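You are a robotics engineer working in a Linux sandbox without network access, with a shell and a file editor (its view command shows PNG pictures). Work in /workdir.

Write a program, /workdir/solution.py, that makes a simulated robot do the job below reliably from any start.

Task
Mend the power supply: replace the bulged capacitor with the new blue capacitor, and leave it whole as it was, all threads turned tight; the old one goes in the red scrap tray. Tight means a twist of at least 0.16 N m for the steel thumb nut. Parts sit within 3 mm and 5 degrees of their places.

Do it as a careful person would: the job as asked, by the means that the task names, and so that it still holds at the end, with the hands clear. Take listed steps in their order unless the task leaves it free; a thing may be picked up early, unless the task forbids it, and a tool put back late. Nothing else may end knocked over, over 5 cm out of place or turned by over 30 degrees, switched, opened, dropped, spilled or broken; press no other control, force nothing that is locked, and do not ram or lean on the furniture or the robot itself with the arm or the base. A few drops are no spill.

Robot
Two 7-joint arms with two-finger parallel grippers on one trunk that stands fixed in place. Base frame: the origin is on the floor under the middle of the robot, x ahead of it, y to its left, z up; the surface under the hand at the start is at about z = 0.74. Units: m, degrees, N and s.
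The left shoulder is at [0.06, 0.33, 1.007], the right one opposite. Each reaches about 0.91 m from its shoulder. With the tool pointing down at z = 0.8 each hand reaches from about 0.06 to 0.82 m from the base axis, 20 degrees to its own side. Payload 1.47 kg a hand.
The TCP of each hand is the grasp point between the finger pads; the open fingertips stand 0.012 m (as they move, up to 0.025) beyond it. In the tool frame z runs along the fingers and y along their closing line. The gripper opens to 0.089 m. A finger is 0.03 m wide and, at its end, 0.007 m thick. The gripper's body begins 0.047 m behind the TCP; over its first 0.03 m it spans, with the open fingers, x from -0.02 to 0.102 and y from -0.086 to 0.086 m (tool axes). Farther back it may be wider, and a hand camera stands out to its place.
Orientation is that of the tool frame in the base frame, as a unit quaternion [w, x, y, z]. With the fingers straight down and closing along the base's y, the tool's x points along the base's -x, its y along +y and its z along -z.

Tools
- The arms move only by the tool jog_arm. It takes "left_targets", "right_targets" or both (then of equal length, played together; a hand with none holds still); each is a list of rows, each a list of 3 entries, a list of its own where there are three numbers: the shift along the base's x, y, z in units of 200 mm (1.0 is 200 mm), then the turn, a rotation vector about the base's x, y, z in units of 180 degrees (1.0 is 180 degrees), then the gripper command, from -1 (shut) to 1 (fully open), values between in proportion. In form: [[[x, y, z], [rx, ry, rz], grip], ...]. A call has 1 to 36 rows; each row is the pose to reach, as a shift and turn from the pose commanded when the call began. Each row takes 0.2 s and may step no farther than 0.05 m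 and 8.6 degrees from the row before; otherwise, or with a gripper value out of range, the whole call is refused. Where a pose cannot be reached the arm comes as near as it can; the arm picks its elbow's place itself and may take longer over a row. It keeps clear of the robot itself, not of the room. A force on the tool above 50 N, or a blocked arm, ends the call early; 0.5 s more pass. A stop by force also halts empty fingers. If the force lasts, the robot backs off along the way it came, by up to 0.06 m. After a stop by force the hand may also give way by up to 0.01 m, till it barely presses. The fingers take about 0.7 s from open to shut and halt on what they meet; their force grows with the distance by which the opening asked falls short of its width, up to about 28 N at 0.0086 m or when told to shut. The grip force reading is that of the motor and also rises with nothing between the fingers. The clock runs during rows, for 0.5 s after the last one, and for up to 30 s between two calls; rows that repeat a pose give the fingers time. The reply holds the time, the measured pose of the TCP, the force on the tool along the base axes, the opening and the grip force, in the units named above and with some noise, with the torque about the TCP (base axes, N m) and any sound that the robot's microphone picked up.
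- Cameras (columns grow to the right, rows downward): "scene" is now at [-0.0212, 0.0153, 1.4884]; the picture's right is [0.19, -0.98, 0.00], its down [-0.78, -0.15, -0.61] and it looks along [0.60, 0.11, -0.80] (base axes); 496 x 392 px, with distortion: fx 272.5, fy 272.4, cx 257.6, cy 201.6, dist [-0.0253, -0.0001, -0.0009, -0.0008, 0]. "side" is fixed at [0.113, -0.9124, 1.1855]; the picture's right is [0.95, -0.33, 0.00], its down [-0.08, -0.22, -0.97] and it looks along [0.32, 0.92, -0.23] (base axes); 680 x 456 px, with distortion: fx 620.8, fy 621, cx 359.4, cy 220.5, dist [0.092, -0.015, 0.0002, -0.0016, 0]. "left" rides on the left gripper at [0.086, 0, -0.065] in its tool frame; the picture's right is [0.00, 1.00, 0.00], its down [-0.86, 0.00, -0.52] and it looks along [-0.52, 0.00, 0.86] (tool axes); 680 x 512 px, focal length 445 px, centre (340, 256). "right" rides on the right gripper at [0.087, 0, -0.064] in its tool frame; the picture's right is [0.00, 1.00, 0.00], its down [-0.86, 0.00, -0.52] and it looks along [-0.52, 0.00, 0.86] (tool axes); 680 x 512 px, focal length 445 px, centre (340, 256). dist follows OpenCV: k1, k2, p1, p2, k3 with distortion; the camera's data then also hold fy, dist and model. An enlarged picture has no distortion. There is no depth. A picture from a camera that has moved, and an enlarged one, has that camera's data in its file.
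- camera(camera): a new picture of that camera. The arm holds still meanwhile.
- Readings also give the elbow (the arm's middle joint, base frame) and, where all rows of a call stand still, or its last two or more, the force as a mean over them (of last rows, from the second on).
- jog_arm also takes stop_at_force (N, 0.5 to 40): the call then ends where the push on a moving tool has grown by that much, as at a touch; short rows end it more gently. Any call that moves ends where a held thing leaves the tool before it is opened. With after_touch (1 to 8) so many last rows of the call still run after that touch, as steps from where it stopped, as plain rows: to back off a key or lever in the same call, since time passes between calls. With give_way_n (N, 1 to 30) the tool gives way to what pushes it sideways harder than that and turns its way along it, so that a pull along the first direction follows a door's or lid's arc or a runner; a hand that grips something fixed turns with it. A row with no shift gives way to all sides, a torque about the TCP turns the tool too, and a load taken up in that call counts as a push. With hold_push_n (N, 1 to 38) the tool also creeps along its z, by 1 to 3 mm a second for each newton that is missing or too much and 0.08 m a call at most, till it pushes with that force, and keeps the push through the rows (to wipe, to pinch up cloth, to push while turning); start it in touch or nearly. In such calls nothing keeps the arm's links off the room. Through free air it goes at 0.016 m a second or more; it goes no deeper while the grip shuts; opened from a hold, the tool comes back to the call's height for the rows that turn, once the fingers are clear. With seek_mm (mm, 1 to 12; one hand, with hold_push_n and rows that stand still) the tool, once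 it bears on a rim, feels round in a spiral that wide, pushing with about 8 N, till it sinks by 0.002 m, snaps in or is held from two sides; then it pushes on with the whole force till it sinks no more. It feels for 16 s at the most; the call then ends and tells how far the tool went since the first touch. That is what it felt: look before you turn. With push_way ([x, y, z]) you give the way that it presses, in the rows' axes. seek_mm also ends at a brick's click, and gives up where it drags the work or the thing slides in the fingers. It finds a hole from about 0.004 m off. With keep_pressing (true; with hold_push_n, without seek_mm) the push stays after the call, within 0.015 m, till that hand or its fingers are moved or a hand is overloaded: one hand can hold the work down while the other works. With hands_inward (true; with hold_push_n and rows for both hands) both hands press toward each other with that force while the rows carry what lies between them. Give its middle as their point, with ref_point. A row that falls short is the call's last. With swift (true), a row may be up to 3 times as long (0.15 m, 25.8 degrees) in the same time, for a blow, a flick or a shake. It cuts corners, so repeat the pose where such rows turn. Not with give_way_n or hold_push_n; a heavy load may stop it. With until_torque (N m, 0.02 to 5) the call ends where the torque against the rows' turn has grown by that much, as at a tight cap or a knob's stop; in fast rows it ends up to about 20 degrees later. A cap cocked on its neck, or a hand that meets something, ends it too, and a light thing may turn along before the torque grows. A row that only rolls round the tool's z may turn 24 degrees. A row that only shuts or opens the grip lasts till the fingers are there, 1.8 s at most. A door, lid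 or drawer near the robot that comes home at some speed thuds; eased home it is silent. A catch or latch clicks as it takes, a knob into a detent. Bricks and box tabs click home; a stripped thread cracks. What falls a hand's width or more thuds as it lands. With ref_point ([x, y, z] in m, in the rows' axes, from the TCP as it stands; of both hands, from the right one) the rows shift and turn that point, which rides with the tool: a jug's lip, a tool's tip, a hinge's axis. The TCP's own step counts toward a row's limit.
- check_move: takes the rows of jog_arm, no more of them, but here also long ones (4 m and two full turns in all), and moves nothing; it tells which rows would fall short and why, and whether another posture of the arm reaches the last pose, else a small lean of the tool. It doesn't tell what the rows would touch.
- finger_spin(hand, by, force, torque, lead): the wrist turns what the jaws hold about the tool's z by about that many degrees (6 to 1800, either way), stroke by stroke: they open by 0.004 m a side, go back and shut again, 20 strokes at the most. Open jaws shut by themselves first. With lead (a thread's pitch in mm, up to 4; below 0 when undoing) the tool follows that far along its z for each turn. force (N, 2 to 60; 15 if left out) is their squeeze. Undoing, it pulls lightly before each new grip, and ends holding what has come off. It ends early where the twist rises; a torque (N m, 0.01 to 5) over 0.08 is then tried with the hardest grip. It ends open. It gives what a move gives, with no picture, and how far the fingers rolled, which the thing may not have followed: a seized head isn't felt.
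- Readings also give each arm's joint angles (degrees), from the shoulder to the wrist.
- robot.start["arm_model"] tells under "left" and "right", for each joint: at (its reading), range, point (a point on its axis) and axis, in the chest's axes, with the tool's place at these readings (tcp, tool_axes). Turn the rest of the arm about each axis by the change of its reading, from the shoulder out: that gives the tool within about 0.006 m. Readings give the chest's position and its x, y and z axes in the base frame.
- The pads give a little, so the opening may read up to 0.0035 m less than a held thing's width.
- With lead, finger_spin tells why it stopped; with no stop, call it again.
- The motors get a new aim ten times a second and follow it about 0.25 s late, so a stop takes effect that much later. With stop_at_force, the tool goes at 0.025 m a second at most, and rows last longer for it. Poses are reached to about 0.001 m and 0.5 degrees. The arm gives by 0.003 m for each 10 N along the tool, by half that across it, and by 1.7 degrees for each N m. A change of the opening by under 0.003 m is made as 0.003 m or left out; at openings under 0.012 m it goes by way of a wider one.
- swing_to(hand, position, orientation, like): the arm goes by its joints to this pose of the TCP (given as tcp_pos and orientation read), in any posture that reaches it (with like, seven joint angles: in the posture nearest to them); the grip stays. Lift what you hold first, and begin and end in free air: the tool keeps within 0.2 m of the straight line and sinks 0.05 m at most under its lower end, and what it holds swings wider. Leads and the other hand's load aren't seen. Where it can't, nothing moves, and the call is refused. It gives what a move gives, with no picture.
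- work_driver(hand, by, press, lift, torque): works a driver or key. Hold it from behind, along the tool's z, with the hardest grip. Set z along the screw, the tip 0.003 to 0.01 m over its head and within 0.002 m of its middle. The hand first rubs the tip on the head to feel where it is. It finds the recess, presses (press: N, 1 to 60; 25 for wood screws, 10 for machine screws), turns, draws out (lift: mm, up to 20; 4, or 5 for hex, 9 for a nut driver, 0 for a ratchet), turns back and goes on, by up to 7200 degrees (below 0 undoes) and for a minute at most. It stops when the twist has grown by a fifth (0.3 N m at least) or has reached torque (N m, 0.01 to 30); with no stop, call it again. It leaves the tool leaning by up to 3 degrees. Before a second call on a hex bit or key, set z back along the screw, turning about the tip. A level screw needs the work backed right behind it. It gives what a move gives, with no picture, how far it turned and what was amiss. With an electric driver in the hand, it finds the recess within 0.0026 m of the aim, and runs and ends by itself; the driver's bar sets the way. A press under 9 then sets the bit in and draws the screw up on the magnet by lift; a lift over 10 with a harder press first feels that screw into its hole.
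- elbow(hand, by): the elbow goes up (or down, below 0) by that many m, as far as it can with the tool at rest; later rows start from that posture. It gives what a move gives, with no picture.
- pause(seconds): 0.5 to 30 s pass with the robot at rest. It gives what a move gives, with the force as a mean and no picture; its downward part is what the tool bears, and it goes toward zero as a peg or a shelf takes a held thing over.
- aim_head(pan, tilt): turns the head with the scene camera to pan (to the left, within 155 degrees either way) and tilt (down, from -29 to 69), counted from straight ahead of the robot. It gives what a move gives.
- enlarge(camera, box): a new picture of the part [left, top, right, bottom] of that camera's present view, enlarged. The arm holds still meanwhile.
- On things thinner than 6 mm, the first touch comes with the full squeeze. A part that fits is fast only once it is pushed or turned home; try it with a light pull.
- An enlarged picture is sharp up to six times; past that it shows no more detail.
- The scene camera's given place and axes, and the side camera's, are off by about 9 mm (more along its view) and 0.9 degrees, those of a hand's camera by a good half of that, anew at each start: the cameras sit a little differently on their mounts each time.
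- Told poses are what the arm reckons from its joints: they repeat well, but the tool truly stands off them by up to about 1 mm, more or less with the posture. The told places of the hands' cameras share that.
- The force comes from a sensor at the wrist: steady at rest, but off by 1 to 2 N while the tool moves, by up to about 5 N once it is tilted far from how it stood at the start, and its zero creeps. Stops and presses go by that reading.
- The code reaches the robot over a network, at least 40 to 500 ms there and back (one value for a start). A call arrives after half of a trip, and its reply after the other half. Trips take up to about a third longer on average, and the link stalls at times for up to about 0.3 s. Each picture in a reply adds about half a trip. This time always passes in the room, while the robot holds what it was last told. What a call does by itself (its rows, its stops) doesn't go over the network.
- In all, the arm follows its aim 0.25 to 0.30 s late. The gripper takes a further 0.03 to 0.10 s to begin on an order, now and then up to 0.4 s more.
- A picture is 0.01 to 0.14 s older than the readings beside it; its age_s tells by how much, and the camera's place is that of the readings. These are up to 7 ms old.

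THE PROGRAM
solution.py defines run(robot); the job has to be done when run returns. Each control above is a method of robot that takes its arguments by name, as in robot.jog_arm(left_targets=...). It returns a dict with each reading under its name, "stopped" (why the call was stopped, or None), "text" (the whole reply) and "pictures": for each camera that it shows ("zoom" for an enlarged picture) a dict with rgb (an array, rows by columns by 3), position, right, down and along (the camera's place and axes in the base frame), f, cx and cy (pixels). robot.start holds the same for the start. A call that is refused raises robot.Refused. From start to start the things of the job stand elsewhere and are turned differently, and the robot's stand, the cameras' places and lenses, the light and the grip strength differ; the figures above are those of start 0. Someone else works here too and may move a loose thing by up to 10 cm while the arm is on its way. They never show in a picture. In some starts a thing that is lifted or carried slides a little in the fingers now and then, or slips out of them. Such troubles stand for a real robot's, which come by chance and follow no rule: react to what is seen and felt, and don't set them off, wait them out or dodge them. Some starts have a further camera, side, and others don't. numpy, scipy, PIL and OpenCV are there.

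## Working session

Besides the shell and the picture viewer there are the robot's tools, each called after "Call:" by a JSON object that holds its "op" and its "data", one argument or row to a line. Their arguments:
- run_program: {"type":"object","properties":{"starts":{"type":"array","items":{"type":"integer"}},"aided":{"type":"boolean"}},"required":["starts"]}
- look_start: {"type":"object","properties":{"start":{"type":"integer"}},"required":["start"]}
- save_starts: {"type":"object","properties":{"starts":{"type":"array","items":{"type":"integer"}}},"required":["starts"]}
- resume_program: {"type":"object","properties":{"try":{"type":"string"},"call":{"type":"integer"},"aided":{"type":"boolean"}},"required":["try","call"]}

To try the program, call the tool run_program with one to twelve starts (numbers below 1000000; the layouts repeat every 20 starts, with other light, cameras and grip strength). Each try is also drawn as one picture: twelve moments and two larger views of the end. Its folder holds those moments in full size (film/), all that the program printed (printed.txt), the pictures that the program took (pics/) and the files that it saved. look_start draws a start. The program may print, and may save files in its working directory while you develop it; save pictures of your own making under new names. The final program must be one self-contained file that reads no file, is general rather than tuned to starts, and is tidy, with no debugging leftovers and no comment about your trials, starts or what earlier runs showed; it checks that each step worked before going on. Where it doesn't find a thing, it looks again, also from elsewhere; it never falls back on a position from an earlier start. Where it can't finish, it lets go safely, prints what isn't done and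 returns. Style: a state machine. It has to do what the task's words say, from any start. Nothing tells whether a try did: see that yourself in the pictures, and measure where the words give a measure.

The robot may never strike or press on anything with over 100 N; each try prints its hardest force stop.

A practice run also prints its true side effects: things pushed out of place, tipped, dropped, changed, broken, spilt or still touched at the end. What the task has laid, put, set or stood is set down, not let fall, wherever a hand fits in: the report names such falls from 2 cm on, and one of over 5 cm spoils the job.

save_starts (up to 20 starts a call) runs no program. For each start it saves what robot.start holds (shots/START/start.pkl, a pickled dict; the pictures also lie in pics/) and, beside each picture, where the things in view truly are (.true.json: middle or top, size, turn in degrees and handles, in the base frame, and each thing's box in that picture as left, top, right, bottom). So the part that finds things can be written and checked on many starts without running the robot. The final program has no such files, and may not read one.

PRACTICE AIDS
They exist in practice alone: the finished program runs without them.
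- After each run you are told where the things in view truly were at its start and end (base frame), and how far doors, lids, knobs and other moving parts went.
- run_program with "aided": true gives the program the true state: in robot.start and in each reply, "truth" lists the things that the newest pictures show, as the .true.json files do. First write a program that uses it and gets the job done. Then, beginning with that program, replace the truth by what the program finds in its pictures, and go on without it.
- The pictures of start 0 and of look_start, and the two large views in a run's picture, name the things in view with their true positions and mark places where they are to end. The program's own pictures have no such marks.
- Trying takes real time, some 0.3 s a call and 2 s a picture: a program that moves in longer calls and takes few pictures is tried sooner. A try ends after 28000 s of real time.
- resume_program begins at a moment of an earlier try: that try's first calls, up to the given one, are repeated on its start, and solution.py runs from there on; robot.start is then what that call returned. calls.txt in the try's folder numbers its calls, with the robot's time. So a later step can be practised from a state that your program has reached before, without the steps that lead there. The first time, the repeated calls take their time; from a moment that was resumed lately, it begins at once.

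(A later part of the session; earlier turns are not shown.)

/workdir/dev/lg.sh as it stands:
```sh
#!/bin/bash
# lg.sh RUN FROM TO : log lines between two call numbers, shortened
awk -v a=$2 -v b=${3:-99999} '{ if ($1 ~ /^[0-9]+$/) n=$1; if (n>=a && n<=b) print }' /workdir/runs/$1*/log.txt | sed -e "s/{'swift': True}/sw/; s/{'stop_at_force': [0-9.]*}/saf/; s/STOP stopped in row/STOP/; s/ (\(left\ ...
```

Call:
{"op": "resume_program", "data": {
  "try": "018_start1",
  "call": 160,
  "aided": true
}}

```text
start 1: the program ran to its end; ended at 755 s after 168 calls; force stops 0; side effects: none; picture: runs/020_start1/film.png
truly, at the start (base frame, m): green capacitor cover middle [0.545, 0.065, 0.821], turned -90.0 degrees; blue capacitor middle [0.623, -0.18, 0.753], turned -31.0 degrees; steel thumb nut middle [0.545, 0.147, 0.858], turned -90.0 degrees; steel thumb nut middle [0.545, -0.017, 0.858], turned -90.0 degrees; red scrap tray top [0.358, 0.073, 0.744], turned -57.0 degrees; red scrap tray middle [0.358, 0.073, 0.754], turned -57.0 degrees; power supply chassis middle [0.59, 0.065, 0.8], turned -90.0 degrees; small plywood block middle [0.55, -0.14, 0.749], turned -90.0 degrees
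truly, at the end (base frame, m): aluminium clamp bar middle [0.545, 0.065, 0.841], turned -90.0 degrees; red insulating strip middle [0.545, 0.065, 0.846], turned -90.0 degrees; green capacitor cover middle [0.545, 0.066, 0.821], turned -90.0 degrees; blue capacitor middle [0.545, 0.111, 0.811], turned -90.0 degrees; blue capacitor middle [0.545, 0.065, 0.81], turned -89.0 degrees; blue capacitor middle [0.544, 0.019, 0.811], turned -90.0 degrees; steel thumb nut middle [0.545, 0.147, 0.858], turned -69.0 degrees; steel thumb nut middle [0.544, -0.017, 0.858], turned -35.0 degrees; bulged capacitor middle [0.359, 0.073, 0.771], turned -100.0 degrees; red scrap tray top [0.358, 0.073, 0.744], turned -57.0 degrees
182 cap [-0.7085 -0.4272  0.    ] 0.8089833954320084 0.5
230 the cover does not lie flat
232 lift_off: the cover does not show on the studs
327 old 0.7268294609599755
328 The supply is mended: left thumb nut 0.31 N m, right thumb nut 0.31 N m
```

```bash
cd /workdir && W=210 dev/lg.sh 020 166 400 | grep -v "^== " | sed 's/ l=\[[^]]*\]//'
```

```text
 166 t=418.9 l n=16 d=[153.3 308.9 76.5] r=41.6 p=[0.5458 0.0643 0.9007] y=89.8 F=[-0.3, -0.2, 0.1] Tz=0.0 w=0.0268 g=27.9 J7=-59 
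 167 pause {'seconds': 0.5}
 168 camera 'left'
 fit NEW_CAP pic168 r=0.01 [0.5464 0.0642 0.8998] d=[ 1. -0.3 0. ] yaw=179.70 sup=0.51 seen=1.00 tint=1.00 no 0.1s
 169 t=423.5 l n=6 d=[ -1. 0. -49.] r=0.1 saf p=[0.5446 0.0648 0.8516] y=89.8 F=[-0.3, -0.4, -0.3] Tz=0.0 w=0.0268 g=28.0 J7=-59 
 170 t=425.8 l n=12 d=[ 0. -0. -13.] r=0.1 saf p=[0.5449 0.0653 0.8453] y=90.4 F=[-0.3, -0.1, -0.4] Tz=0.0 w=0.0268 g=27.8 J7=-58 STOP 8
 171 t=428.4 l n=10 d=[0. 0. 0.] r=0.0 {'hold_push_n': 20} p=[0.5451 0.0652 0.8378] y=90.4 F=[-9.7, 6.1, 20.2] Tz=0.0 w=0.0268 g=27.9 J7=-58 heard: snap
 172 t=429.2 l n=1 d=[0. 0. 6.1] r=0.0 p=[0.5451 0.0651 0.8378] y=90.5 F=[-4.6, 4.0, 8.3] Tz=0.0 w=0.0268 g=27.8 J7=-58 
 173 t=430.0 l n=1 d=[0. 0. 2.6] r=0.0 p=[0.545 0.0651 0.8378] y=90.5 F=[-3.2, 3.2, 5.0] Tz=-0.02 w=0.0268 g=28.1 J7=-58 
 174 t=430.9 l n=1 d=[0. 0. 1.6] r=0.0 p=[0.545 0.0652 0.8378] y=90.5 F=[-1.8, 2.2, 1.5] Tz=0.01 w=0.0268 g=27.3 J7=-58 
 175 t=431.7 l n=1 d=[0. 0. 0.5] r=0.0 p=[0.545 0.0652 0.8378] y=90.5 F=[-1.6, 2.1, 1.4] Tz=0.0 w=0.0268 g=28.2 J7=-58 
 176 t=432.5 l n=1 d=[0. 0. 0.5] r=0.0 p=[0.5449 0.0652 0.8378] y=90.5 F=[-0.9, 2.1, -0.1] Tz=0.01 w=0.0268 g=27.9 J7=-58 
 177 t=434.2 l n=4 d=[0. 0. 2.] r=0.0 p=[0.5449 0.0651 0.8378] y=90.5 F=[0.2, 2.2, -5.0] Tz=0.02 w=0.0268 g=28.2 J7=-58 
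 178 t=436.1 l n=1 d=[0. 0. 0.] r=0.0 p=[0.5449 0.0651 0.838 ] y=90.5 F=[-0.1, -0.4, -0.5] Tz=0.0 w=0.0324 g=0.0 J7=-58 
 179 t=437.1 l n=1 d=[0. 0. 0.] r=0.0 p=[0.5449 0.0651 0.8378] y=90.5 F=[0.0, -0.4, -0.4] Tz=0.0 w=0.0404 g=0.0 J7=-58 
 180 t=438.6 l n=4 d=[ 0.2 0. 52. ] r=0.0 p=[0.5447 0.0644 0.8913] y=90.5 F=[-0.3, -0.6, -0.1] Tz=-0.01 w=0.0404 g=0.1 J7=-58 
 181 t=439.6 l n=1 d=[ 0.7 4.8 21.2] r=0.5 sw p=[0.5455 0.0692 0.9127] y=89.7 F=[-0.4, -0.5, 0.2] Tz=0.0 w=0.0888 g=0.2 J7=-60 
 182 camera 'left'
 fit NEW_CAP pic182 r=0.01 [0.545 0.0643 0.838 ] d=[-0.7 -0.4 0. ] yaw=-179.97 sup=0.81 seen=1.00 tint=1.00 OK 0.0s
PRINT cap [-0.7085 -0.4272 0. ] 0.8089833954320084 0.5
 183 t=442.4 l n=9 d=[-214.3 -196.2 -82.5] r=15.1 sw p=[ 0.3309 -0.1273 0.8309] y=105.0 F=[-0.1, -0.5, 0.1] Tz=0.0 w=0.0416 g=0.0 J7=-9 
 184 camera 'left'
 fit BAR pic184 r=0.02 [ 0.3299 -0.1198 0.746 ] d=[ 0.6 -0.9 0. ] yaw=-75.02 sup=0.70 seen=0.60 tint=1.00 OK 0.2s
 fit BAR pic184 r=0.13 [ 0.3299 -0.1198 0.746 ] d=[ 0.6 -0.9 0. ] yaw=-75.02 sup=0.70 seen=0.60 tint=1.00 OK 1.5s
 185 t=448.6 l n=12 d=[ 0.7 -0.8 -70.7] r=0.1 saf p=[ 0.3319 -0.1276 0.7642] y=105.0 F=[-0.5, -0.5, 0.9] Tz=0.0 w=0.0416 g=0.1 J7=-7 STOP 10
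 186 t=449.4 l n=1 d=[0. 0. 1.6] r=0.0 p=[ 0.3319 -0.1274 0.765 ] y=105.0 F=[-0.2, -0.8, 0.1] Tz=0.0 w=0.0416 g=0.1 J7=-7 
 187 t=450.7 l n=1 d=[0. 0. 0.] r=0.0 p=[ 0.3319 -0.1274 0.765 ] y=105.0 F=[-0.4, -1.0, 0.1] Tz=0.0 w=0.0279 g=27.6 J7=-7 
 188 t=452.1 l n=4 d=[ 0. 0. 30.] r=0.0 p=[ 0.3322 -0.1275 0.7954] y=105.0 F=[-0.1, -0.3, -0.8] Tz=0.0 w=0.0279 g=27.7 J7=-8 
 189 t=455.4 l n=13 d=[213.7 184.4 101.7] r=14.9 p=[0.5458 0.0567 0.897 ] y=90.1 F=[-0.8, -1.1, -0.5] Tz=0.01 w=0.0279 g=27.9 J7=-57 
 190 pause {'seconds': 0.5}
 191 camera 'left'
 fit BAR pic191 r=0.01 [0.5465 0.0645 0.8784] d=[ 0.9 -0. 0. ] yaw=-89.91 sup=0.69 seen=0.14 tint=1.00 no 0.1s
 192 t=458.3 l n=4 d=[-0.9 0.1 -9. ] r=0.1 saf p=[0.5447 0.0566 0.8881] y=90.1 F=[-0.2, -0.5, -1.0] Tz=0.0 w=0.0279 g=28.6 J7=-57 
 193 t=464.1 l n=26 d=[ 0. 0.1 -29. ] r=0.1 saf p=[0.5448 0.0569 0.8634] y=90.1 F=[-0.7, -0.5, 0.3] Tz=-0.01 w=0.0279 g=27.9 J7=-57 STOP 26
 194 t=465.1 l n=1 d=[0. 0. 0.] r=0.0 p=[0.5449 0.0569 0.8634] y=90.1 F=[-0.4, -0.4, 0.0] Tz=0.0 w=0.0331 g=0.2 J7=-57 
 195 t=466.5 l n=1 d=[0. 0. 0.] r=0.0 p=[0.5448 0.0569 0.8634] y=90.1 F=[-0.4, -0.5, 0.0] Tz=0.01 w=0.0424 g=0.1 J7=-57 
 196 t=467.9 l n=4 d=[-0.1 -0. 52. ] r=0.0 p=[0.5447 0.0571 0.9149] y=90.1 F=[-0.3, -0.9, -0.1] Tz=0.0 w=0.042 g=0.1 J7=-58 
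 197 camera 'left'
 fit BAR pic197 r=0.01 [0.5455 0.064 0.8447] d=[-0.2 -0.7 0.7] yaw=-89.94 sup=0.76 seen=0.60 tint=1.00 OK 0.3s
 198 t=470.8 l n=9 d=[-157.6 161.6 -86.5] r=90.0 sw p=[0.3869 0.2189 0.8286] y=-180.0 F=[0.0, -0.7, 0.1] Tz=-0.01 w=0.0612 g=0.0 J7=17 
 199 camera 'left'
 fit STRIP pic199 r=0.02 [0.3801 0.2182 0.744 ] d=[ 1. -0.4 0. ] yaw=-0.13 sup=0.84 seen=0.60 tint=1.00 OK 0.2s
 200 t=475.7 l n=12 d=[ 1.1 -0.5 -71.9] r=0.2 saf p=[0.388 0.2178 0.761 ] y=-180.0 F=[-0.7, -0.4, 0.7] Tz=0.0 w=0.0612 g=0.6 J7=19 STOP 11
 201 t=476.6 l n=1 d=[0. 0. 2.9] r=0.0 p=[0.388 0.2181 0.7638] y=-180.0 F=[-0.3, -0.4, -0.3] Tz=0.0 w=0.0612 g=0.0 J7=19 
 202 t=478.1 l n=1 d=[0. 0. 0.] r=0.0 p=[0.3883 0.2181 0.7638] y=179.7 F=[-0.1, -0.5, -0.2] Tz=0.01 w=0.0468 g=28.2 J7=19 
 203 t=479.6 l n=4 d=[ 0. 0. 30.] r=0.0 p=[0.3881 0.2183 0.7942] y=179.7 F=[-0.2, -0.8, -0.5] Tz=0.0 w=0.0468 g=27.8 J7=17 
 204 t=483.7 l n=17 d=[ 157.7 -161.6 101.8] r=90.0 p=[0.546 0.0561 0.8949] y=89.7 F=[-0.3, -0.5, -0.8] Tz=0.0 w=0.0468 g=27.9 J7=-58 
 205 pause {'seconds': 0.5}
 206 camera 'left'
 fit STRIP pic206 r=0.01 [0.5467 0.0645 0.8758] d=[ 1. -0.1 0. ] yaw=-90.24 sup=0.57 seen=0.10 tint=1.00 no 0.2s
 207 t=486.6 l n=4 d=[-1.1 0.2 -8.7] r=0.3 saf p=[0.5445 0.0568 0.8867] y=89.8 F=[-0.5, -0.5, -0.4] Tz=0.0 w=0.0468 g=28.2 J7=-57 
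 208 t=491.1 l n=21 d=[ 0.1 -0. -23. ] r=0.1 saf p=[0.5447 0.0561 0.8681] y=90.2 F=[0.0, -1.0, 0.4] Tz=-0.07 w=0.0468 g=27.7 J7=-57 STOP 20
 209 t=492.1 l n=1 d=[0. 0. 0.] r=0.0 p=[0.5446 0.0561 0.8681] y=90.2 F=[-0.1, -0.7, 0.2] Tz=0.0 w=0.052 g=0.0 J7=-57 
 210 t=493.2 l n=1 d=[0. 0. 0.] r=0.0 p=[0.5447 0.0561 0.8681] y=90.2 F=[-0.2, -0.8, 0.3] Tz=0.0 w=0.0608 g=0.1 J7=-57 
 211 t=494.6 l n=4 d=[ 0.2 0. 52. ] r=0.0 p=[0.5452 0.057 0.9197] y=90.2 F=[-0.4, -0.9, 0.2] Tz=-0.01 w=0.0608 g=0.0 J7=-57 
 212 camera 'left'
 fit STRIP pic212 r=0.01 [0.5451 0.065 0.8481] d=[-0.5 0.3 0.1] yaw=-89.77 sup=0.83 seen=0.60 tint=1.00 OK 0.3s
 213 t=497.1 l n=7 d=[-103.3 -171.1 -55.1] r=0.3 sw p=[ 0.4416 -0.1154 0.8663] y=90.0 F=[0.0, -1.1, 0.7] Tz=-0.01 w=0.0699 g=0.7 J7=-34 
 214 camera 'left'
 fit COVER pic214 r=0.02 [ 0.4417 -0.1068 0.8 ] d=[-0.1 -0.5 0. ] yaw=-89.90 sup=0.86 seen=0.59 tint=1.00 OK 0.3s
 fit BLOCK pic214 r=0.01 [ 0.5497 -0.1403 0.758 ] d=[1.8 3.2 0. ] yaw=-90.14 sup=0.85 seen=0.57 tint=1.00 OK 0.1s
 215 t=502.2 l n=11 d=[ -0. -0.1 -65.6] r=0.1 saf p=[ 0.4415 -0.1144 0.7992] y=90.1 F=[-0.5, -0.4, 0.4] Tz=0.0 w=0.0699 g=0.1 J7=-33 
 216 t=503.7 l n=1 d=[0. 0. 0.] r=0.0 p=[ 0.4414 -0.1145 0.7994] y=90.1 F=[-0.6, -0.3, 0.1] Tz=0.01 w=0.056 g=27.9 J7=-33 
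 217 t=505.2 l n=4 d=[ 0. 0. 30.] r=0.0 p=[ 0.4422 -0.1145 0.8295] y=90.1 F=[-0.4, -0.5, -1.7] Tz=-0.02 w=0.056 g=27.7 J7=-33 
 218 t=508.0 l n=11 d=[103.9 171.7 101.8] r=0.1 p=[0.5463 0.0575 0.9309] y=90.1 F=[-0.4, -0.6, -1.6] Tz=-0.01 w=0.056 g=27.8 J7=-57 
 219 pause {'seconds': 0.5}
 220 camera 'left'
 fit COVER pic220 r=0.01 [0.547 0.0648 0.9316] d=[0.9 0. 0. ] yaw=-89.85 sup=0.83 seen=0.09 tint=0.73 no 0.2s
 221 t=513.3 l n=7 d=[ -1. -0.1 -65.9] r=0.1 saf p=[0.5448 0.057 0.8646] y=90.1 F=[-0.3, -0.8, -1.7] Tz=-0.02 w=0.056 g=28.1 J7=-56 
 222 t=515.6 l n=17 d=[ -0. -0. -18.8] r=0.0 saf p=[0.5448 0.0569 0.8594] y=90.1 F=[-0.2, -0.7, -1.7] Tz=-0.01 w=0.056 g=28.1 J7=-56 STOP 8
 223 t=516.4 l n=1 d=[0. 0. 6.] r=0.0 p=[0.5448 0.0571 0.866 ] y=90.1 F=[-0.4, -0.7, -1.7] Tz=-0.01 w=0.056 g=27.6 J7=-56 
 224 t=518.7 l n=18 d=[ -0. -1.2 -19.4] r=0.1 saf p=[0.5451 0.0564 0.8599] y=90.1 F=[-0.3, -0.7, -1.5] Tz=-0.01 w=0.056 g=27.8 J7=-56 STOP 8
 225 t=519.6 l n=1 d=[0. 0. 5.5] r=0.0 p=[0.5444 0.0558 0.8659] y=90.1 F=[-0.1, -0.4, -1.5] Tz=-0.01 w=0.056 g=28.1 J7=-56 
 226 t=523.8 l n=18 d=[ 0.1 2.2 -19.3] r=0.1 saf p=[0.5452 0.0579 0.8502] y=89.6 F=[-0.7, -0.5, 0.4] Tz=-0.01 w=0.056 g=27.8 J7=-56 STOP 18
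 227 t=524.8 l n=1 d=[0. 0. 0.] r=0.0 p=[0.5444 0.0581 0.85 ] y=89.6 F=[-0.2, -0.2, 0.4] Tz=0.0 w=0.0616 g=0.0 J7=-56 
 228 t=525.8 l n=1 d=[0. 0. 0.] r=0.0 p=[0.5445 0.0581 0.85 ] y=89.6 F=[-0.1, -0.3, 0.4] Tz=0.0 w=0.0705 g=0.0 J7=-56 
 229 t=527.2 l n=4 d=[ 0. 0. 52.] r=0.0 p=[0.5446 0.0583 0.9015] y=89.6 F=[0.2, -0.2, -0.2] Tz=0.0 w=0.0705 g=0.2 J7=-57 
 230 camera 'left'
 fit COVER pic230 r=0.01 [0.5463 0.0657 0.8505] d=[ 0.6 1. -0.5] yaw=-90.30 sup=0.72 seen=0.18 tint=1.00 no 0.4s
PRINT the cover does not lie flat
 231 t=528.7 l n=1 d=[ 0.9 -1.5 -1. ] r=0.4 sw p=[0.5461 0.0571 0.9008] y=90.1 F=[-0.4, -0.3, 0.1] Tz=0.0 w=0.0705 g=0.0 J7=-57 
 232 camera 'left'
 fit COVER pic232 r=0.01 [0.5463 0.0655 0.851 ] d=[0.6 0.8 0. ] yaw=-90.28 sup=0.72 seen=0.18 tint=1.00 no 0.4s
PRINT lift_off: the cover does not show on the studs
 233 t=530.3 l n=1 d=[0. 0. 0.] r=0.0 p=[0.5461 0.0571 0.9009] y=90.1 F=[-0.3, -0.3, 0.2] Tz=-0.01 w=0.0824 g=0.1 J7=-57 
 234 t=531.5 l n=3 d=[ 0. 0. 40.] r=0.0 p=[0.5454 0.0566 0.9415] y=90.1 F=[-0.5, -0.6, 0.3] Tz=-0.01 w=0.0824 g=0.1 J7=-57 
 235 t=534.6 l n=12 d=[-215.7 383.4 136.1] r=112.1 sw p=[0.3294 0.4394 1.0774] y=-157.6 F=[0.2, -0.9, -0.7] Tz=-0.02 w=0.0824 g=0.0 J7=4 
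 236 t=537.6 r n=12 d=[ 286.7 232.8 -244.5] r=77.0 sw p=[ 0.6174 -0.2061 0.8314] y=-125.0 F=[-0.2, -0.3, 1.0] Tz=0.0 w=0.0372 g=0.0 J7=-26 
 237 camera 'right'
 fit NUT pic237 r=0.02 [ 0.6165 -0.2046 0.754 ] d=[-0.3 1.7 0. ] yaw=135.03 sup=0.86 seen=1.00 tint=1.00 OK 0.1s
 fit BLOCK pic237 r=0.01 [ 0.5493 -0.139 0.758 ] d=[-0.4 1.2 0. ] yaw=-89.81 sup=0.88 seen=0.80 tint=1.00 OK 0.1s
 238 t=542.5 r n=11 d=[ -0.6 1.6 -64.7] r=0.2 saf p=[ 0.6161 -0.2046 0.767 ] y=-125.0 F=[-0.1, 0.0, 0.7] Tz=0.0 w=0.0372 g=0.1 J7=-23 
 239 t=543.5 r n=1 d=[0. 0. 0.] r=0.0 p=[ 0.6161 -0.2045 0.7672] y=-125.0 F=[-0.2, 0.1, 1.0] Tz=0.0 w=0.0237 g=27.6 J7=-23 
 240 t=545.0 r n=4 d=[ 0. 0. 30.] r=0.0 p=[ 0.6159 -0.2046 0.7975] y=-125.0 F=[-0.4, 0.4, 0.1] Tz=0.0 w=0.0237 g=27.7 J7=-25 
 241 t=549.6 r n=20 d=[-71.6 188.6 104.1] r=107.9 p=[ 0.5437 -0.0156 0.9021] y=-17.0 F=[-0.3, 0.1, 0.5] Tz=0.0 w=0.0237 g=27.9 J7=-108 
 242 pause {'seconds': 0.5}
 243 camera 'right'
 fit NUT pic243 r=0.01 [ 0.5441 -0.0152 0.8883] d=[-0.5 0.8 0. ] yaw=-117.13 sup=0.73 seen=1.00 tint=1.00 OK 0.1s
 244 t=552.5 r n=4 d=[ 0.7 -0.9 -11.2] r=0.0 saf p=[ 0.545 -0.0176 0.8904] y=-17.1 F=[-0.3, -0.2, 0.5] Tz=0.0 w=0.0237 g=27.4 J7=-107 
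 245 t=554.8 r n=11 d=[ 0. 0.2 -11. ] r=0.0 saf p=[ 0.5456 -0.017 0.8844] y=-17.1 F=[-0.3, -0.1, 0.8] Tz=0.0 w=0.0231 g=27.8 J7=-107 STOP 8
 246 t=558.2 r n=14 d=[-0.2 2.4 -0.7] r=260.0 {'hold_push_n': 3} p=[ 0.5447 -0.0149 0.8836] y=82.9 F=[-2.4, -1.5, 1.6] Tz=0.0 w=0.0231 g=27.6 J7=134 
 247 t=559.1 r n=1 d=[0. 0. 0.3] r=0.0 p=[ 0.5447 -0.0149 0.8836] y=82.9 F=[-2.6, -1.3, 1.4] Tz=-0.01 w=0.0231 g=28.2 J7=134 
 248 t=560.5 r n=4 d=[0. 0. 2.] r=0.0 p=[ 0.5447 -0.0149 0.8836] y=83.0 F=[-2.9, -0.4, -3.3] Tz=-0.01 w=0.0231 g=27.6 J7=134 
 249 t=565.1 r n=16 d=[-0.2 -1. -2.5] r=260.1 sw p=[ 0.5446 -0.016 0.883 ] y=-16.8 F=[-0.2, -0.2, 0.6] Tz=0.0 w=0.0356 g=0.0 J7=-109 
 250 t=569.3 r n=14 d=[ 0. 0.1 -0.7] r=260.0 {'until_torque': 0.1} p=[ 0.5441 -0.0161 0.8824] y=82.5 F=[-3.0, -3.7, 1.6] Tz=0.03 w=0.0241 g=27.9 J7=133 
 251 t=573.6 r n=15 d=[-0.1 -0.1 0.3] r=259.8 sw p=[ 0.5444 -0.0149 0.8832] y=-17.1 F=[-0.5, 0.1, 0.8] Tz=-0.01 w=0.0356 g=0.1 J7=-110 
 252 t=578.0 r n=14 d=[-0.3 -0.5 -0.7] r=260.0 {'until_torque': 0.1} p=[ 0.5442 -0.0162 0.8819] y=82.9 F=[-0.4, -0.5, 0.6] Tz=0.01 w=0.0237 g=28.2 J7=132 
 253 t=582.1 r n=16 d=[ 0.4 0.2 -0.1] r=260.0 sw p=[ 0.5448 -0.0153 0.8823] y=-17.0 F=[-0.3, -0.1, 0.5] Tz=0.01 w=0.0356 g=0.0 J7=-110 
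 254 t=586.1 r n=14 d=[-0.2 -0.1 -0.7] r=260.0 {'until_torque': 0.1} p=[ 0.5446 -0.0157 0.8814] y=82.8 F=[-0.8, -0.4, 0.5] Tz=-0.01 w=0.0237 g=28.2 J7=132 
 255 t=590.2 r n=16 d=[ 0.1 -0.1 -0.1] r=260.0 sw p=[ 0.5449 -0.0155 0.8813] y=-16.9 F=[-0.5, 0.1, 1.0] Tz=0.0 w=0.0352 g=0.1 J7=-110 
 256 t=595.0 r n=14 d=[-0.2 -0. -0.7] r=260.0 {'until_torque': 0.1} p=[ 0.5444 -0.0156 0.8803] y=82.9 F=[-0.4, -0.7, 0.6] Tz=0.01 w=0.0241 g=27.9 J7=132 
 257 t=598.9 r n=15 d=[ 0.1 -0.1 0. ] r=260.0 sw p=[ 0.5444 -0.0155 0.8814] y=-16.9 F=[-0.4, 0.1, 0.9] Tz=0.0 w=0.036 g=0.0 J7=-110 
 258 t=602.5 r n=14 d=[-0.1 -0.1 -0.7] r=260.0 {'until_torque': 0.1} p=[ 0.544 -0.0165 0.8804] y=82.8 F=[0.1, 0.6, 0.6] Tz=-0.02 w=0.0237 g=27.8 J7=132 
 259 t=606.6 r n=16 d=[ 0.2 0.2 -0.3] r=260.0 sw p=[ 0.5445 -0.0159 0.8797] y=-16.8 F=[-0.1, 0.0, 0.9] Tz=0.0 w=0.0356 g=0.1 J7=-111 
 260 t=610.2 r n=14 d=[ 0. 0. -0.7] r=260.0 {'until_torque': 0.1} p=[ 0.5443 -0.016 0.8789] y=82.8 F=[-2.7, -1.5, 0.9] Tz=-0.02 w=0.0237 g=27.8 J7=132 
 261 t=614.2 r n=15 d=[-0. 0. 0.] r=259.9 sw p=[ 0.5446 -0.0156 0.8789] y=-17.1 F=[-0.3, 0.2, 0.9] Tz=0.01 w=0.0356 g=0.2 J7=-110 
 262 t=619.1 r n=14 d=[-0.1 -0. -0.7] r=260.0 {'until_torque': 0.1} p=[ 0.5445 -0.0162 0.8779] y=82.8 F=[-0.4, -0.5, 0.5] Tz=-0.02 w=0.0241 g=27.8 J7=132 
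 263 t=623.1 r n=16 d=[0. 0.1 0.1] r=260.0 sw p=[ 0.5451 -0.0159 0.8789] y=-16.7 F=[-0.3, -0.2, 0.7] Tz=0.0 w=0.0356 g=0.1 J7=-111 
 264 t=625.4 r n=14 d=[-0.1 0.1 -0.7] r=260.0 {'until_torque': 0.1} p=[ 0.5441 -0.0167 0.8785] y=-110.7 F=[0.6, -0.2, 0.6] Tz=-0.05 w=0.0231 g=28.0 J7=-24 STOP 7
PRINT twist -0.049 at -93.9
 265 t=626.2 r n=1 d=[-0. 0. -0.] r=3.0 p=[ 0.5441 -0.0167 0.8785] y=-113.5 F=[-0.5, -1.1, 1.0] Tz=0.08 w=0.0231 g=28.2 J7=-21 
PRINT twist 0.080 at -96.7
 266 t=627.0 r n=1 d=[-0. 0. -0.] r=3.0 p=[ 0.5441 -0.0167 0.8785] y=-116.4 F=[-0.6, -0.9, 1.0] Tz=0.09 w=0.0231 g=27.9 J7=-19 
PRINT twist 0.090 at -99.6
 267 t=627.9 r n=1 d=[-0. 0. -0.] r=3.0 p=[ 0.5441 -0.0167 0.8785] y=-119.6 F=[0.0, 0.1, 0.5] Tz=0.08 w=0.0231 g=27.6 J7=-16 
PRINT twist 0.080 at -102.8
 268 t=628.7 r n=1 d=[-0. 0. -0.] r=3.0 p=[ 0.5441 -0.0167 0.8785] y=-122.2 F=[-0.4, -0.2, 0.7] Tz=0.12 w=0.0231 g=27.8 J7=-13 
PRINT twist 0.120 at -105.4
 269 t=629.6 r n=1 d=[-0. 0. -0.] r=3.0 p=[ 0.5441 -0.0167 0.8785] y=-125.4 F=[-0.4, -0.6, 0.8] Tz=0.16 w=0.0231 g=28.2 J7=-10 
PRINT twist 0.160 at -108.6
 270 t=630.4 r n=1 d=[-0. 0. -0.] r=3.0 p=[ 0.5441 -0.0166 0.8785] y=-128.3 F=[0.5, -0.3, 0.5] Tz=0.15 w=0.0231 g=27.5 J7=-8 
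PRINT twist 0.151 at -111.5
 271 t=631.2 r n=1 d=[-0. 0. -0.] r=3.0 p=[ 0.5441 -0.0166 0.8785] y=-131.3 F=[0.1, 0.4, 0.6] Tz=0.16 w=0.0231 g=28.1 J7=-5 
PRINT twist 0.160 at -114.5
 272 t=632.1 r n=1 d=[-0. 0. -0.] r=3.0 p=[ 0.5441 -0.0166 0.8785] y=-134.2 F=[0.6, 0.3, 0.6] Tz=0.19 w=0.0231 g=27.4 J7=-2 
PRINT twist 0.190 at -117.4
 273 t=632.9 r n=1 d=[-0. 0. -0.] r=3.0 p=[ 0.5442 -0.0165 0.8785] y=-137.2 F=[0.1, -0.6, 0.6] Tz=0.24 w=0.0231 g=28.2 J7=1 
PRINT twist 0.240 at -120.4
 274 t=633.7 r n=1 d=[-0. 0. -0.] r=3.0 p=[ 0.5442 -0.0164 0.8785] y=-140.4 F=[-0.1, -0.5, 0.5] Tz=0.23 w=0.0231 g=28.4 J7=4 
PRINT twist 0.230 at -123.6
 275 t=634.6 r n=1 d=[-0. 0. -0.] r=3.0 p=[ 0.5442 -0.0164 0.8785] y=-143.2 F=[-0.4, -0.2, 0.6] Tz=0.31 w=0.0231 g=27.8 J7=6 
PRINT twist 0.310 at -126.4
 276 t=635.6 r n=1 d=[0. 0. 0.] r=0.0 p=[ 0.5443 -0.0165 0.8785] y=-143.8 F=[-0.2, -0.3, 0.5] Tz=-0.01 w=0.0283 g=0.1 J7=7 
 277 t=636.6 r n=1 d=[0. 0. 0.] r=0.0 p=[ 0.5443 -0.0165 0.8785] y=-143.8 F=[0.0, -0.3, 0.6] Tz=-0.01 w=0.0376 g=0.0 J7=7 
 278 t=638.0 r n=4 d=[ 0. -0.1 52. ] r=0.0 p=[ 0.5441 -0.0165 0.9302] y=-143.8 F=[-0.2, -0.3, 0.4] Tz=-0.01 w=0.0376 g=0.2 J7=5 
 279 t=641.5 r n=13 d=[-214.1 -423.3 146.7] r=58.8 sw p=[ 0.3297 -0.441 1.0772] y=157.5 F=[-0.2, -0.5, 0.4] Tz=-0.01 w=0.0376 g=0.1 J7=0 
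 280 t=645.1 l n=11 d=[ 99.3 -308.9 -245.1] r=37.8 sw p=[0.429 0.1314 0.8323] y=-120.0 F=[-0.7, -0.6, 0.1] Tz=0.0 w=0.038 g=0.0 J7=91 
 281 camera 'left'
 fit NUT pic281 r=0.02 [0.4298 0.1301 0.754 ] d=[ 0.7 -1. 0. ] yaw=120.03 sup=0.88 seen=1.00 tint=1.00 OK 0.0s
 fit TRAY pic281 r=0.01 [0.36 0.0758 0.768 ] d=[0.4 3.6 0. ] yaw=-56.77 sup=0.56 seen=0.37 tint=1.00 no 0.1s
 282 t=650.7 l n=11 d=[ 0.7 -1.1 -65.1] r=0.1 saf p=[0.4295 0.1292 0.7669] y=-119.9 F=[-0.6, -0.1, 0.1] Tz=0.0 w=0.038 g=0.0 J7=101 
 283 t=652.0 l n=1 d=[0. 0. 0.] r=0.0 p=[0.4294 0.1293 0.7668] y=-120.0 F=[-0.5, -0.1, 0.1] Tz=-0.01 w=0.0237 g=28.1 J7=101 
 284 t=653.6 l n=4 d=[ 0. 0. 30.] r=0.0 p=[0.4298 0.1295 0.7971] y=-120.0 F=[-0.5, -0.7, -0.9] Tz=0.0 w=0.0237 g=28.2 J7=96 
 285 t=656.7 l n=12 d=[116.2 16. 103.8] r=49.2 p=[0.5465 0.1453 0.9011] y=-70.6 F=[-0.3, -1.0, -0.1] Tz=-0.01 w=0.0237 g=28.2 J7=138 
 286 pause {'seconds': 0.5}
 287 camera 'left'
 fit NUT pic287 r=0.01 [0.5464 0.1457 0.8885] d=[ 0.4 -0.4 0. ] yaw=169.32 sup=0.62 seen=1.00 tint=1.00 OK 0.1s
 288 t=659.6 l n=4 d=[ -0.5 0.5 -11.1] r=0.1 saf p=[0.5451 0.1455 0.8903] y=-70.7 F=[-0.4, -0.7, -0.2] Tz=-0.01 w=0.0237 g=27.8 J7=138 
 289 t=661.8 l n=11 d=[ 0.1 0.1 -11.1] r=0.0 saf p=[0.5453 0.1462 0.8836] y=-70.7 F=[-0.6, -0.2, 0.3] Tz=0.01 w=0.0237 g=28.0 J7=138 STOP 8
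 290 t=665.2 l n=14 d=[ 0.9 0.3 -0.7] r=260.0 {'hold_push_n': 3} p=[0.5458 0.1477 0.8827] y=29.4 F=[-3.3, 2.5, 1.5] Tz=0.0 w=0.0237 g=27.9 J7=-106 
 291 t=666.0 l n=1 d=[0. 0. 0.5] r=0.0 p=[0.5458 0.1477 0.8827] y=29.4 F=[-3.4, 2.8, 1.5] Tz=-0.02 w=0.0237 g=27.9 J7=-106 
 292 t=666.9 l n=1 d=[0. 0. 0.5] r=0.0 p=[0.5458 0.1477 0.8827] y=29.4 F=[-3.3, 2.7, 0.0] Tz=-0.03 w=0.0237 g=27.6 J7=-106 
 293 t=668.3 l n=4 d=[0. 0. 2.] r=0.0 p=[0.5458 0.1476 0.8828] y=29.3 F=[-1.6, 1.7, -4.3] Tz=-0.01 w=0.0237 g=27.7 J7=-106 
 294 t=672.5 l n=15 d=[-0.2 -1. -2.7] r=259.9 sw p=[0.546 0.146 0.8824] y=-70.8 F=[-0.8, -0.4, 0.0] Tz=-0.01 w=0.0356 g=0.0 J7=135 
 295 t=676.2 l n=14 d=[ 0.2 0.8 -0.7] r=260.0 {'until_torque': 0.1} p=[0.5466 0.1485 0.882 ] y=29.5 F=[-2.5, 2.6, 1.2] Tz=0.0 w=0.0237 g=28.0 J7=-106 
 296 t=680.2 l n=16 d=[-0.4 -0.3 0.4] r=260.1 sw p=[0.5462 0.1459 0.8826] y=-70.5 F=[-0.6, -0.7, -0.1] Tz=-0.02 w=0.0352 g=0.0 J7=136 
 297 t=684.5 l n=14 d=[ 0. 0.6 -0.7] r=260.0 {'until_torque': 0.1} p=[0.5465 0.1485 0.8817] y=29.0 F=[-1.9, 2.1, 0.3] Tz=-0.02 w=0.0241 g=27.6 J7=-107 
 298 t=688.3 l n=15 d=[-0.3 -0.3 -0.1] r=259.9 sw p=[0.5463 0.1463 0.8824] y=-70.5 F=[-0.2, -0.1, 0.2] Tz=-0.02 w=0.0356 g=0.0 J7=136 
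 299 t=692.3 l n=14 d=[-0.1 0.3 -0.7] r=260.0 {'until_torque': 0.1} p=[0.5461 0.148 0.8813] y=29.0 F=[-3.0, 4.3, 1.6] Tz=0.0 w=0.0231 g=28.1 J7=-107 
 300 t=696.1 l n=15 d=[-0.1 -0.2 -0.2] r=259.9 sw p=[0.5461 0.1472 0.8802] y=-70.6 F=[-0.3, 0.1, -0.2] Tz=0.0 w=0.0356 g=0.1 J7=135 
 301 t=699.9 l n=14 d=[-0.2 -0. -0.7] r=260.0 {'until_torque': 0.1} p=[0.5458 0.148 0.8798] y=29.1 F=[-1.9, 2.4, 0.1] Tz=0.01 w=0.0237 g=27.6 J7=-107 
 302 t=703.7 l n=15 d=[ 0.1 -0.1 0.1] r=260.0 sw p=[0.5454 0.1463 0.8805] y=-70.6 F=[-0.4, -0.4, -0.2] Tz=0.0 w=0.0356 g=0.1 J7=136 
 303 t=708.4 l n=14 d=[ 0.1 0. -0.7] r=260.0 {'until_torque': 0.1} p=[0.5463 0.1482 0.8798] y=29.1 F=[0.4, 2.1, 0.1] Tz=-0.01 w=0.0241 g=27.6 J7=-107 
 304 t=712.4 l n=16 d=[-0.2 -0.3 -0.1] r=260.0 sw p=[0.5459 0.1459 0.8792] y=-70.9 F=[-0.6, -0.5, 0.1] Tz=-0.02 w=0.036 g=0.0 J7=135 
 305 t=716.4 l n=14 d=[ 0.1 0.2 -0.7] r=260.0 {'until_torque': 0.1} p=[0.5465 0.1482 0.8785] y=29.0 F=[-1.1, 3.0, 0.5] Tz=-0.01 w=0.0231 g=28.1 J7=-108 
 306 t=720.6 l n=16 d=[-0.1 -0.1 0. ] r=260.0 sw p=[0.5452 0.1456 0.8792] y=-70.9 F=[-0.6, -1.0, -0.1] Tz=-0.01 w=0.0352 g=0.1 J7=136 
 307 t=724.6 l n=14 d=[ 0.3 0.2 -0.7] r=260.0 {'until_torque': 0.1} p=[0.5459 0.1481 0.8783] y=29.1 F=[-1.9, 1.9, -0.3] Tz=-0.02 w=0.0237 g=28.5 J7=-108 
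 308 t=728.6 l n=16 d=[-0.2 0. -0. ] r=260.0 sw p=[0.5459 0.147 0.878 ] y=-70.7 F=[-0.6, -0.6, -0.5] Tz=-0.02 w=0.0356 g=0.0 J7=135 
 309 t=731.1 l n=14 d=[-0.1 -0. -0.7] r=260.0 {'until_torque': 0.1} p=[0.5431 0.1471 0.8779] y=-167.7 F=[-0.7, -0.4, 0.1] Tz=-0.06 w=0.0241 g=28.2 J7=42 STOP 7
PRINT twist -0.039 at -97.0
 310 t=732.0 l n=1 d=[ 0. 0.1 -0. ] r=3.0 p=[0.5431 0.1472 0.8779] y=-170.1 F=[-1.1, -0.6, 0.2] Tz=0.07 w=0.0241 g=28.1 J7=40 
PRINT twist 0.092 at -99.4
 311 t=732.8 l n=1 d=[ 0. 0.1 -0. ] r=3.0 p=[0.5431 0.1473 0.8779] y=-173.2 F=[-1.1, -0.4, -0.1] Tz=0.06 w=0.0241 g=27.7 J7=37 
PRINT twist 0.082 at -102.5
 312 t=733.6 l n=1 d=[ 0. 0.1 -0. ] r=3.0 p=[0.5431 0.1473 0.8779] y=-176.2 F=[-0.4, -0.8, 0.0] Tz=0.13 w=0.0241 g=27.8 J7=34 
PRINT twist 0.152 at -105.5
 313 t=734.4 l n=1 d=[ 0. 0.1 -0. ] r=3.0 p=[0.5431 0.1474 0.8779] y=-178.9 F=[0.2, -0.2, -0.2] Tz=0.15 w=0.0241 g=28.1 J7=31 
PRINT twist 0.170 at -108.2
 314 t=735.2 l n=1 d=[ 0. 0.1 -0. ] r=3.0 p=[0.5431 0.1475 0.8778] y=177.7 F=[-0.8, 0.2, 0.1] Tz=0.11 w=0.0241 g=28.1 J7=28 
PRINT twist 0.130 at -111.6
 315 t=736.1 l n=1 d=[ 0.1 0.1 -0. ] r=3.0 p=[0.5431 0.1476 0.8775] y=174.7 F=[-0.7, -0.6, 0.2] Tz=0.08 w=0.0237 g=27.8 J7=25 
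PRINT twist 0.102 at -114.6
 316 t=736.9 l n=1 d=[ 0.1 0.1 -0. ] r=3.0 p=[0.543 0.1478 0.8773] y=171.7 F=[-0.7, -0.6, -0.2] Tz=0.05 w=0.0237 g=27.9 J7=22 
PRINT twist 0.072 at -117.6
 317 t=737.8 l n=1 d=[ 0.1 0.1 -0. ] r=3.0 p=[0.5427 0.1479 0.8772] y=168.7 F=[-2.5, 0.2, 0.1] Tz=0.11 w=0.0231 g=27.4 J7=20 
PRINT twist 0.132 at -120.5
 318 t=738.6 l n=1 d=[ 0.1 0.1 -0. ] r=3.0 p=[0.5431 0.1479 0.8772] y=165.9 F=[-3.5, -0.5, 0.0] Tz=0.14 w=0.0231 g=27.2 J7=17 
PRINT twist 0.165 at -123.5
 319 t=740.2 l n=1 d=[ 0.1 0.1 -0. ] r=3.0 p=[0.5432 0.148 0.8772] y=162.6 F=[-0.2, -0.9, 0.2] Tz=0.03 w=0.0231 g=27.7 J7=14 
PRINT twist 0.052 at -126.7
 320 t=741.8 l n=1 d=[ 0.1 0.1 -0. ] r=3.0 p=[0.5432 0.1481 0.8772] y=160.0 F=[-3.0, -1.5, -1.5] Tz=0.11 w=0.0231 g=28.2 J7=11 
PRINT twist 0.138 at -129.4
 321 t=742.6 l n=1 d=[ 0.1 0.1 -0. ] r=3.0 p=[0.5433 0.1481 0.8772] y=157.0 F=[-3.0, -1.4, -2.1] Tz=0.21 w=0.0231 g=27.8 J7=9 
PRINT twist 0.237 at -132.2
 322 t=743.4 l n=1 d=[ 0.1 0.1 -0. ] r=3.0 p=[0.5435 0.1481 0.8772] y=153.9 F=[-3.6, -1.3, -1.7] Tz=0.28 w=0.0231 g=28.2 J7=6 
PRINT twist 0.308 at -135.4
 323 t=745.2 l n=1 d=[0. 0. 0.] r=0.0 p=[0.5443 0.1483 0.8773] y=153.3 F=[-0.8, -0.7, -0.1] Tz=-0.03 w=0.0283 g=0.1 J7=5 
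 324 t=746.3 l n=1 d=[0. 0. 0.] r=0.0 p=[0.5444 0.1481 0.8774] y=153.3 F=[-0.9, -0.8, -0.1] Tz=-0.02 w=0.0372 g=0.1 J7=5 
 325 t=747.9 l n=4 d=[ 0.2 -0.1 52. ] r=0.0 p=[0.5439 0.1484 0.9299] y=153.5 F=[-0.5, -0.2, -0.4] Tz=-0.02 w=0.0372 g=0.0 J7=2 
 326 t=749.9 l n=6 d=[-199.4 -63.2 -9.6] r=14.4 sw p=[0.3438 0.0849 0.9199] y=139.0 F=[-0.4, -0.7, -0.1] Tz=-0.03 w=0.0884 g=0.0 J7=-16 
 327 camera 'left'
 fit TRAY pic327 r=0.02 [0.3565 0.0727 0.768 ] d=[-3.1 0.5 0. ] yaw=-56.93 sup=0.88 seen=0.73 tint=1.00 OK 0.1s
 fit OLD_CAP pic327 r=0.05 [0.3599 0.0727 0.798 ] d=[3.5 0.1 0. ] yaw=-56.93 sup=0.73 seen=1.00 tint=1.00 OK 0.3s
 fit LYING_OLD_CAP pic327 r=0.10 [0.3406 0.091 0.7575] d=[-15.8 18.4 0. ] yaw=-133.97 sup=0.38 seen=1.00 tint=0.43 no 0.7s
PRINT old 0.7268294609599755
 328 t=754.6 l n=10 d=[-14.3 355. 157.1] r=63.0 sw p=[0.3308 0.439 1.0775] y=-158.0 F=[-0.9, -0.7, 0.2] Tz=-0.02 w=0.0884 g=0.1 J7=-7 
PRINT The supply is mended: left thumb nut 0.31 N m, right thumb nut 0.31 N m
```

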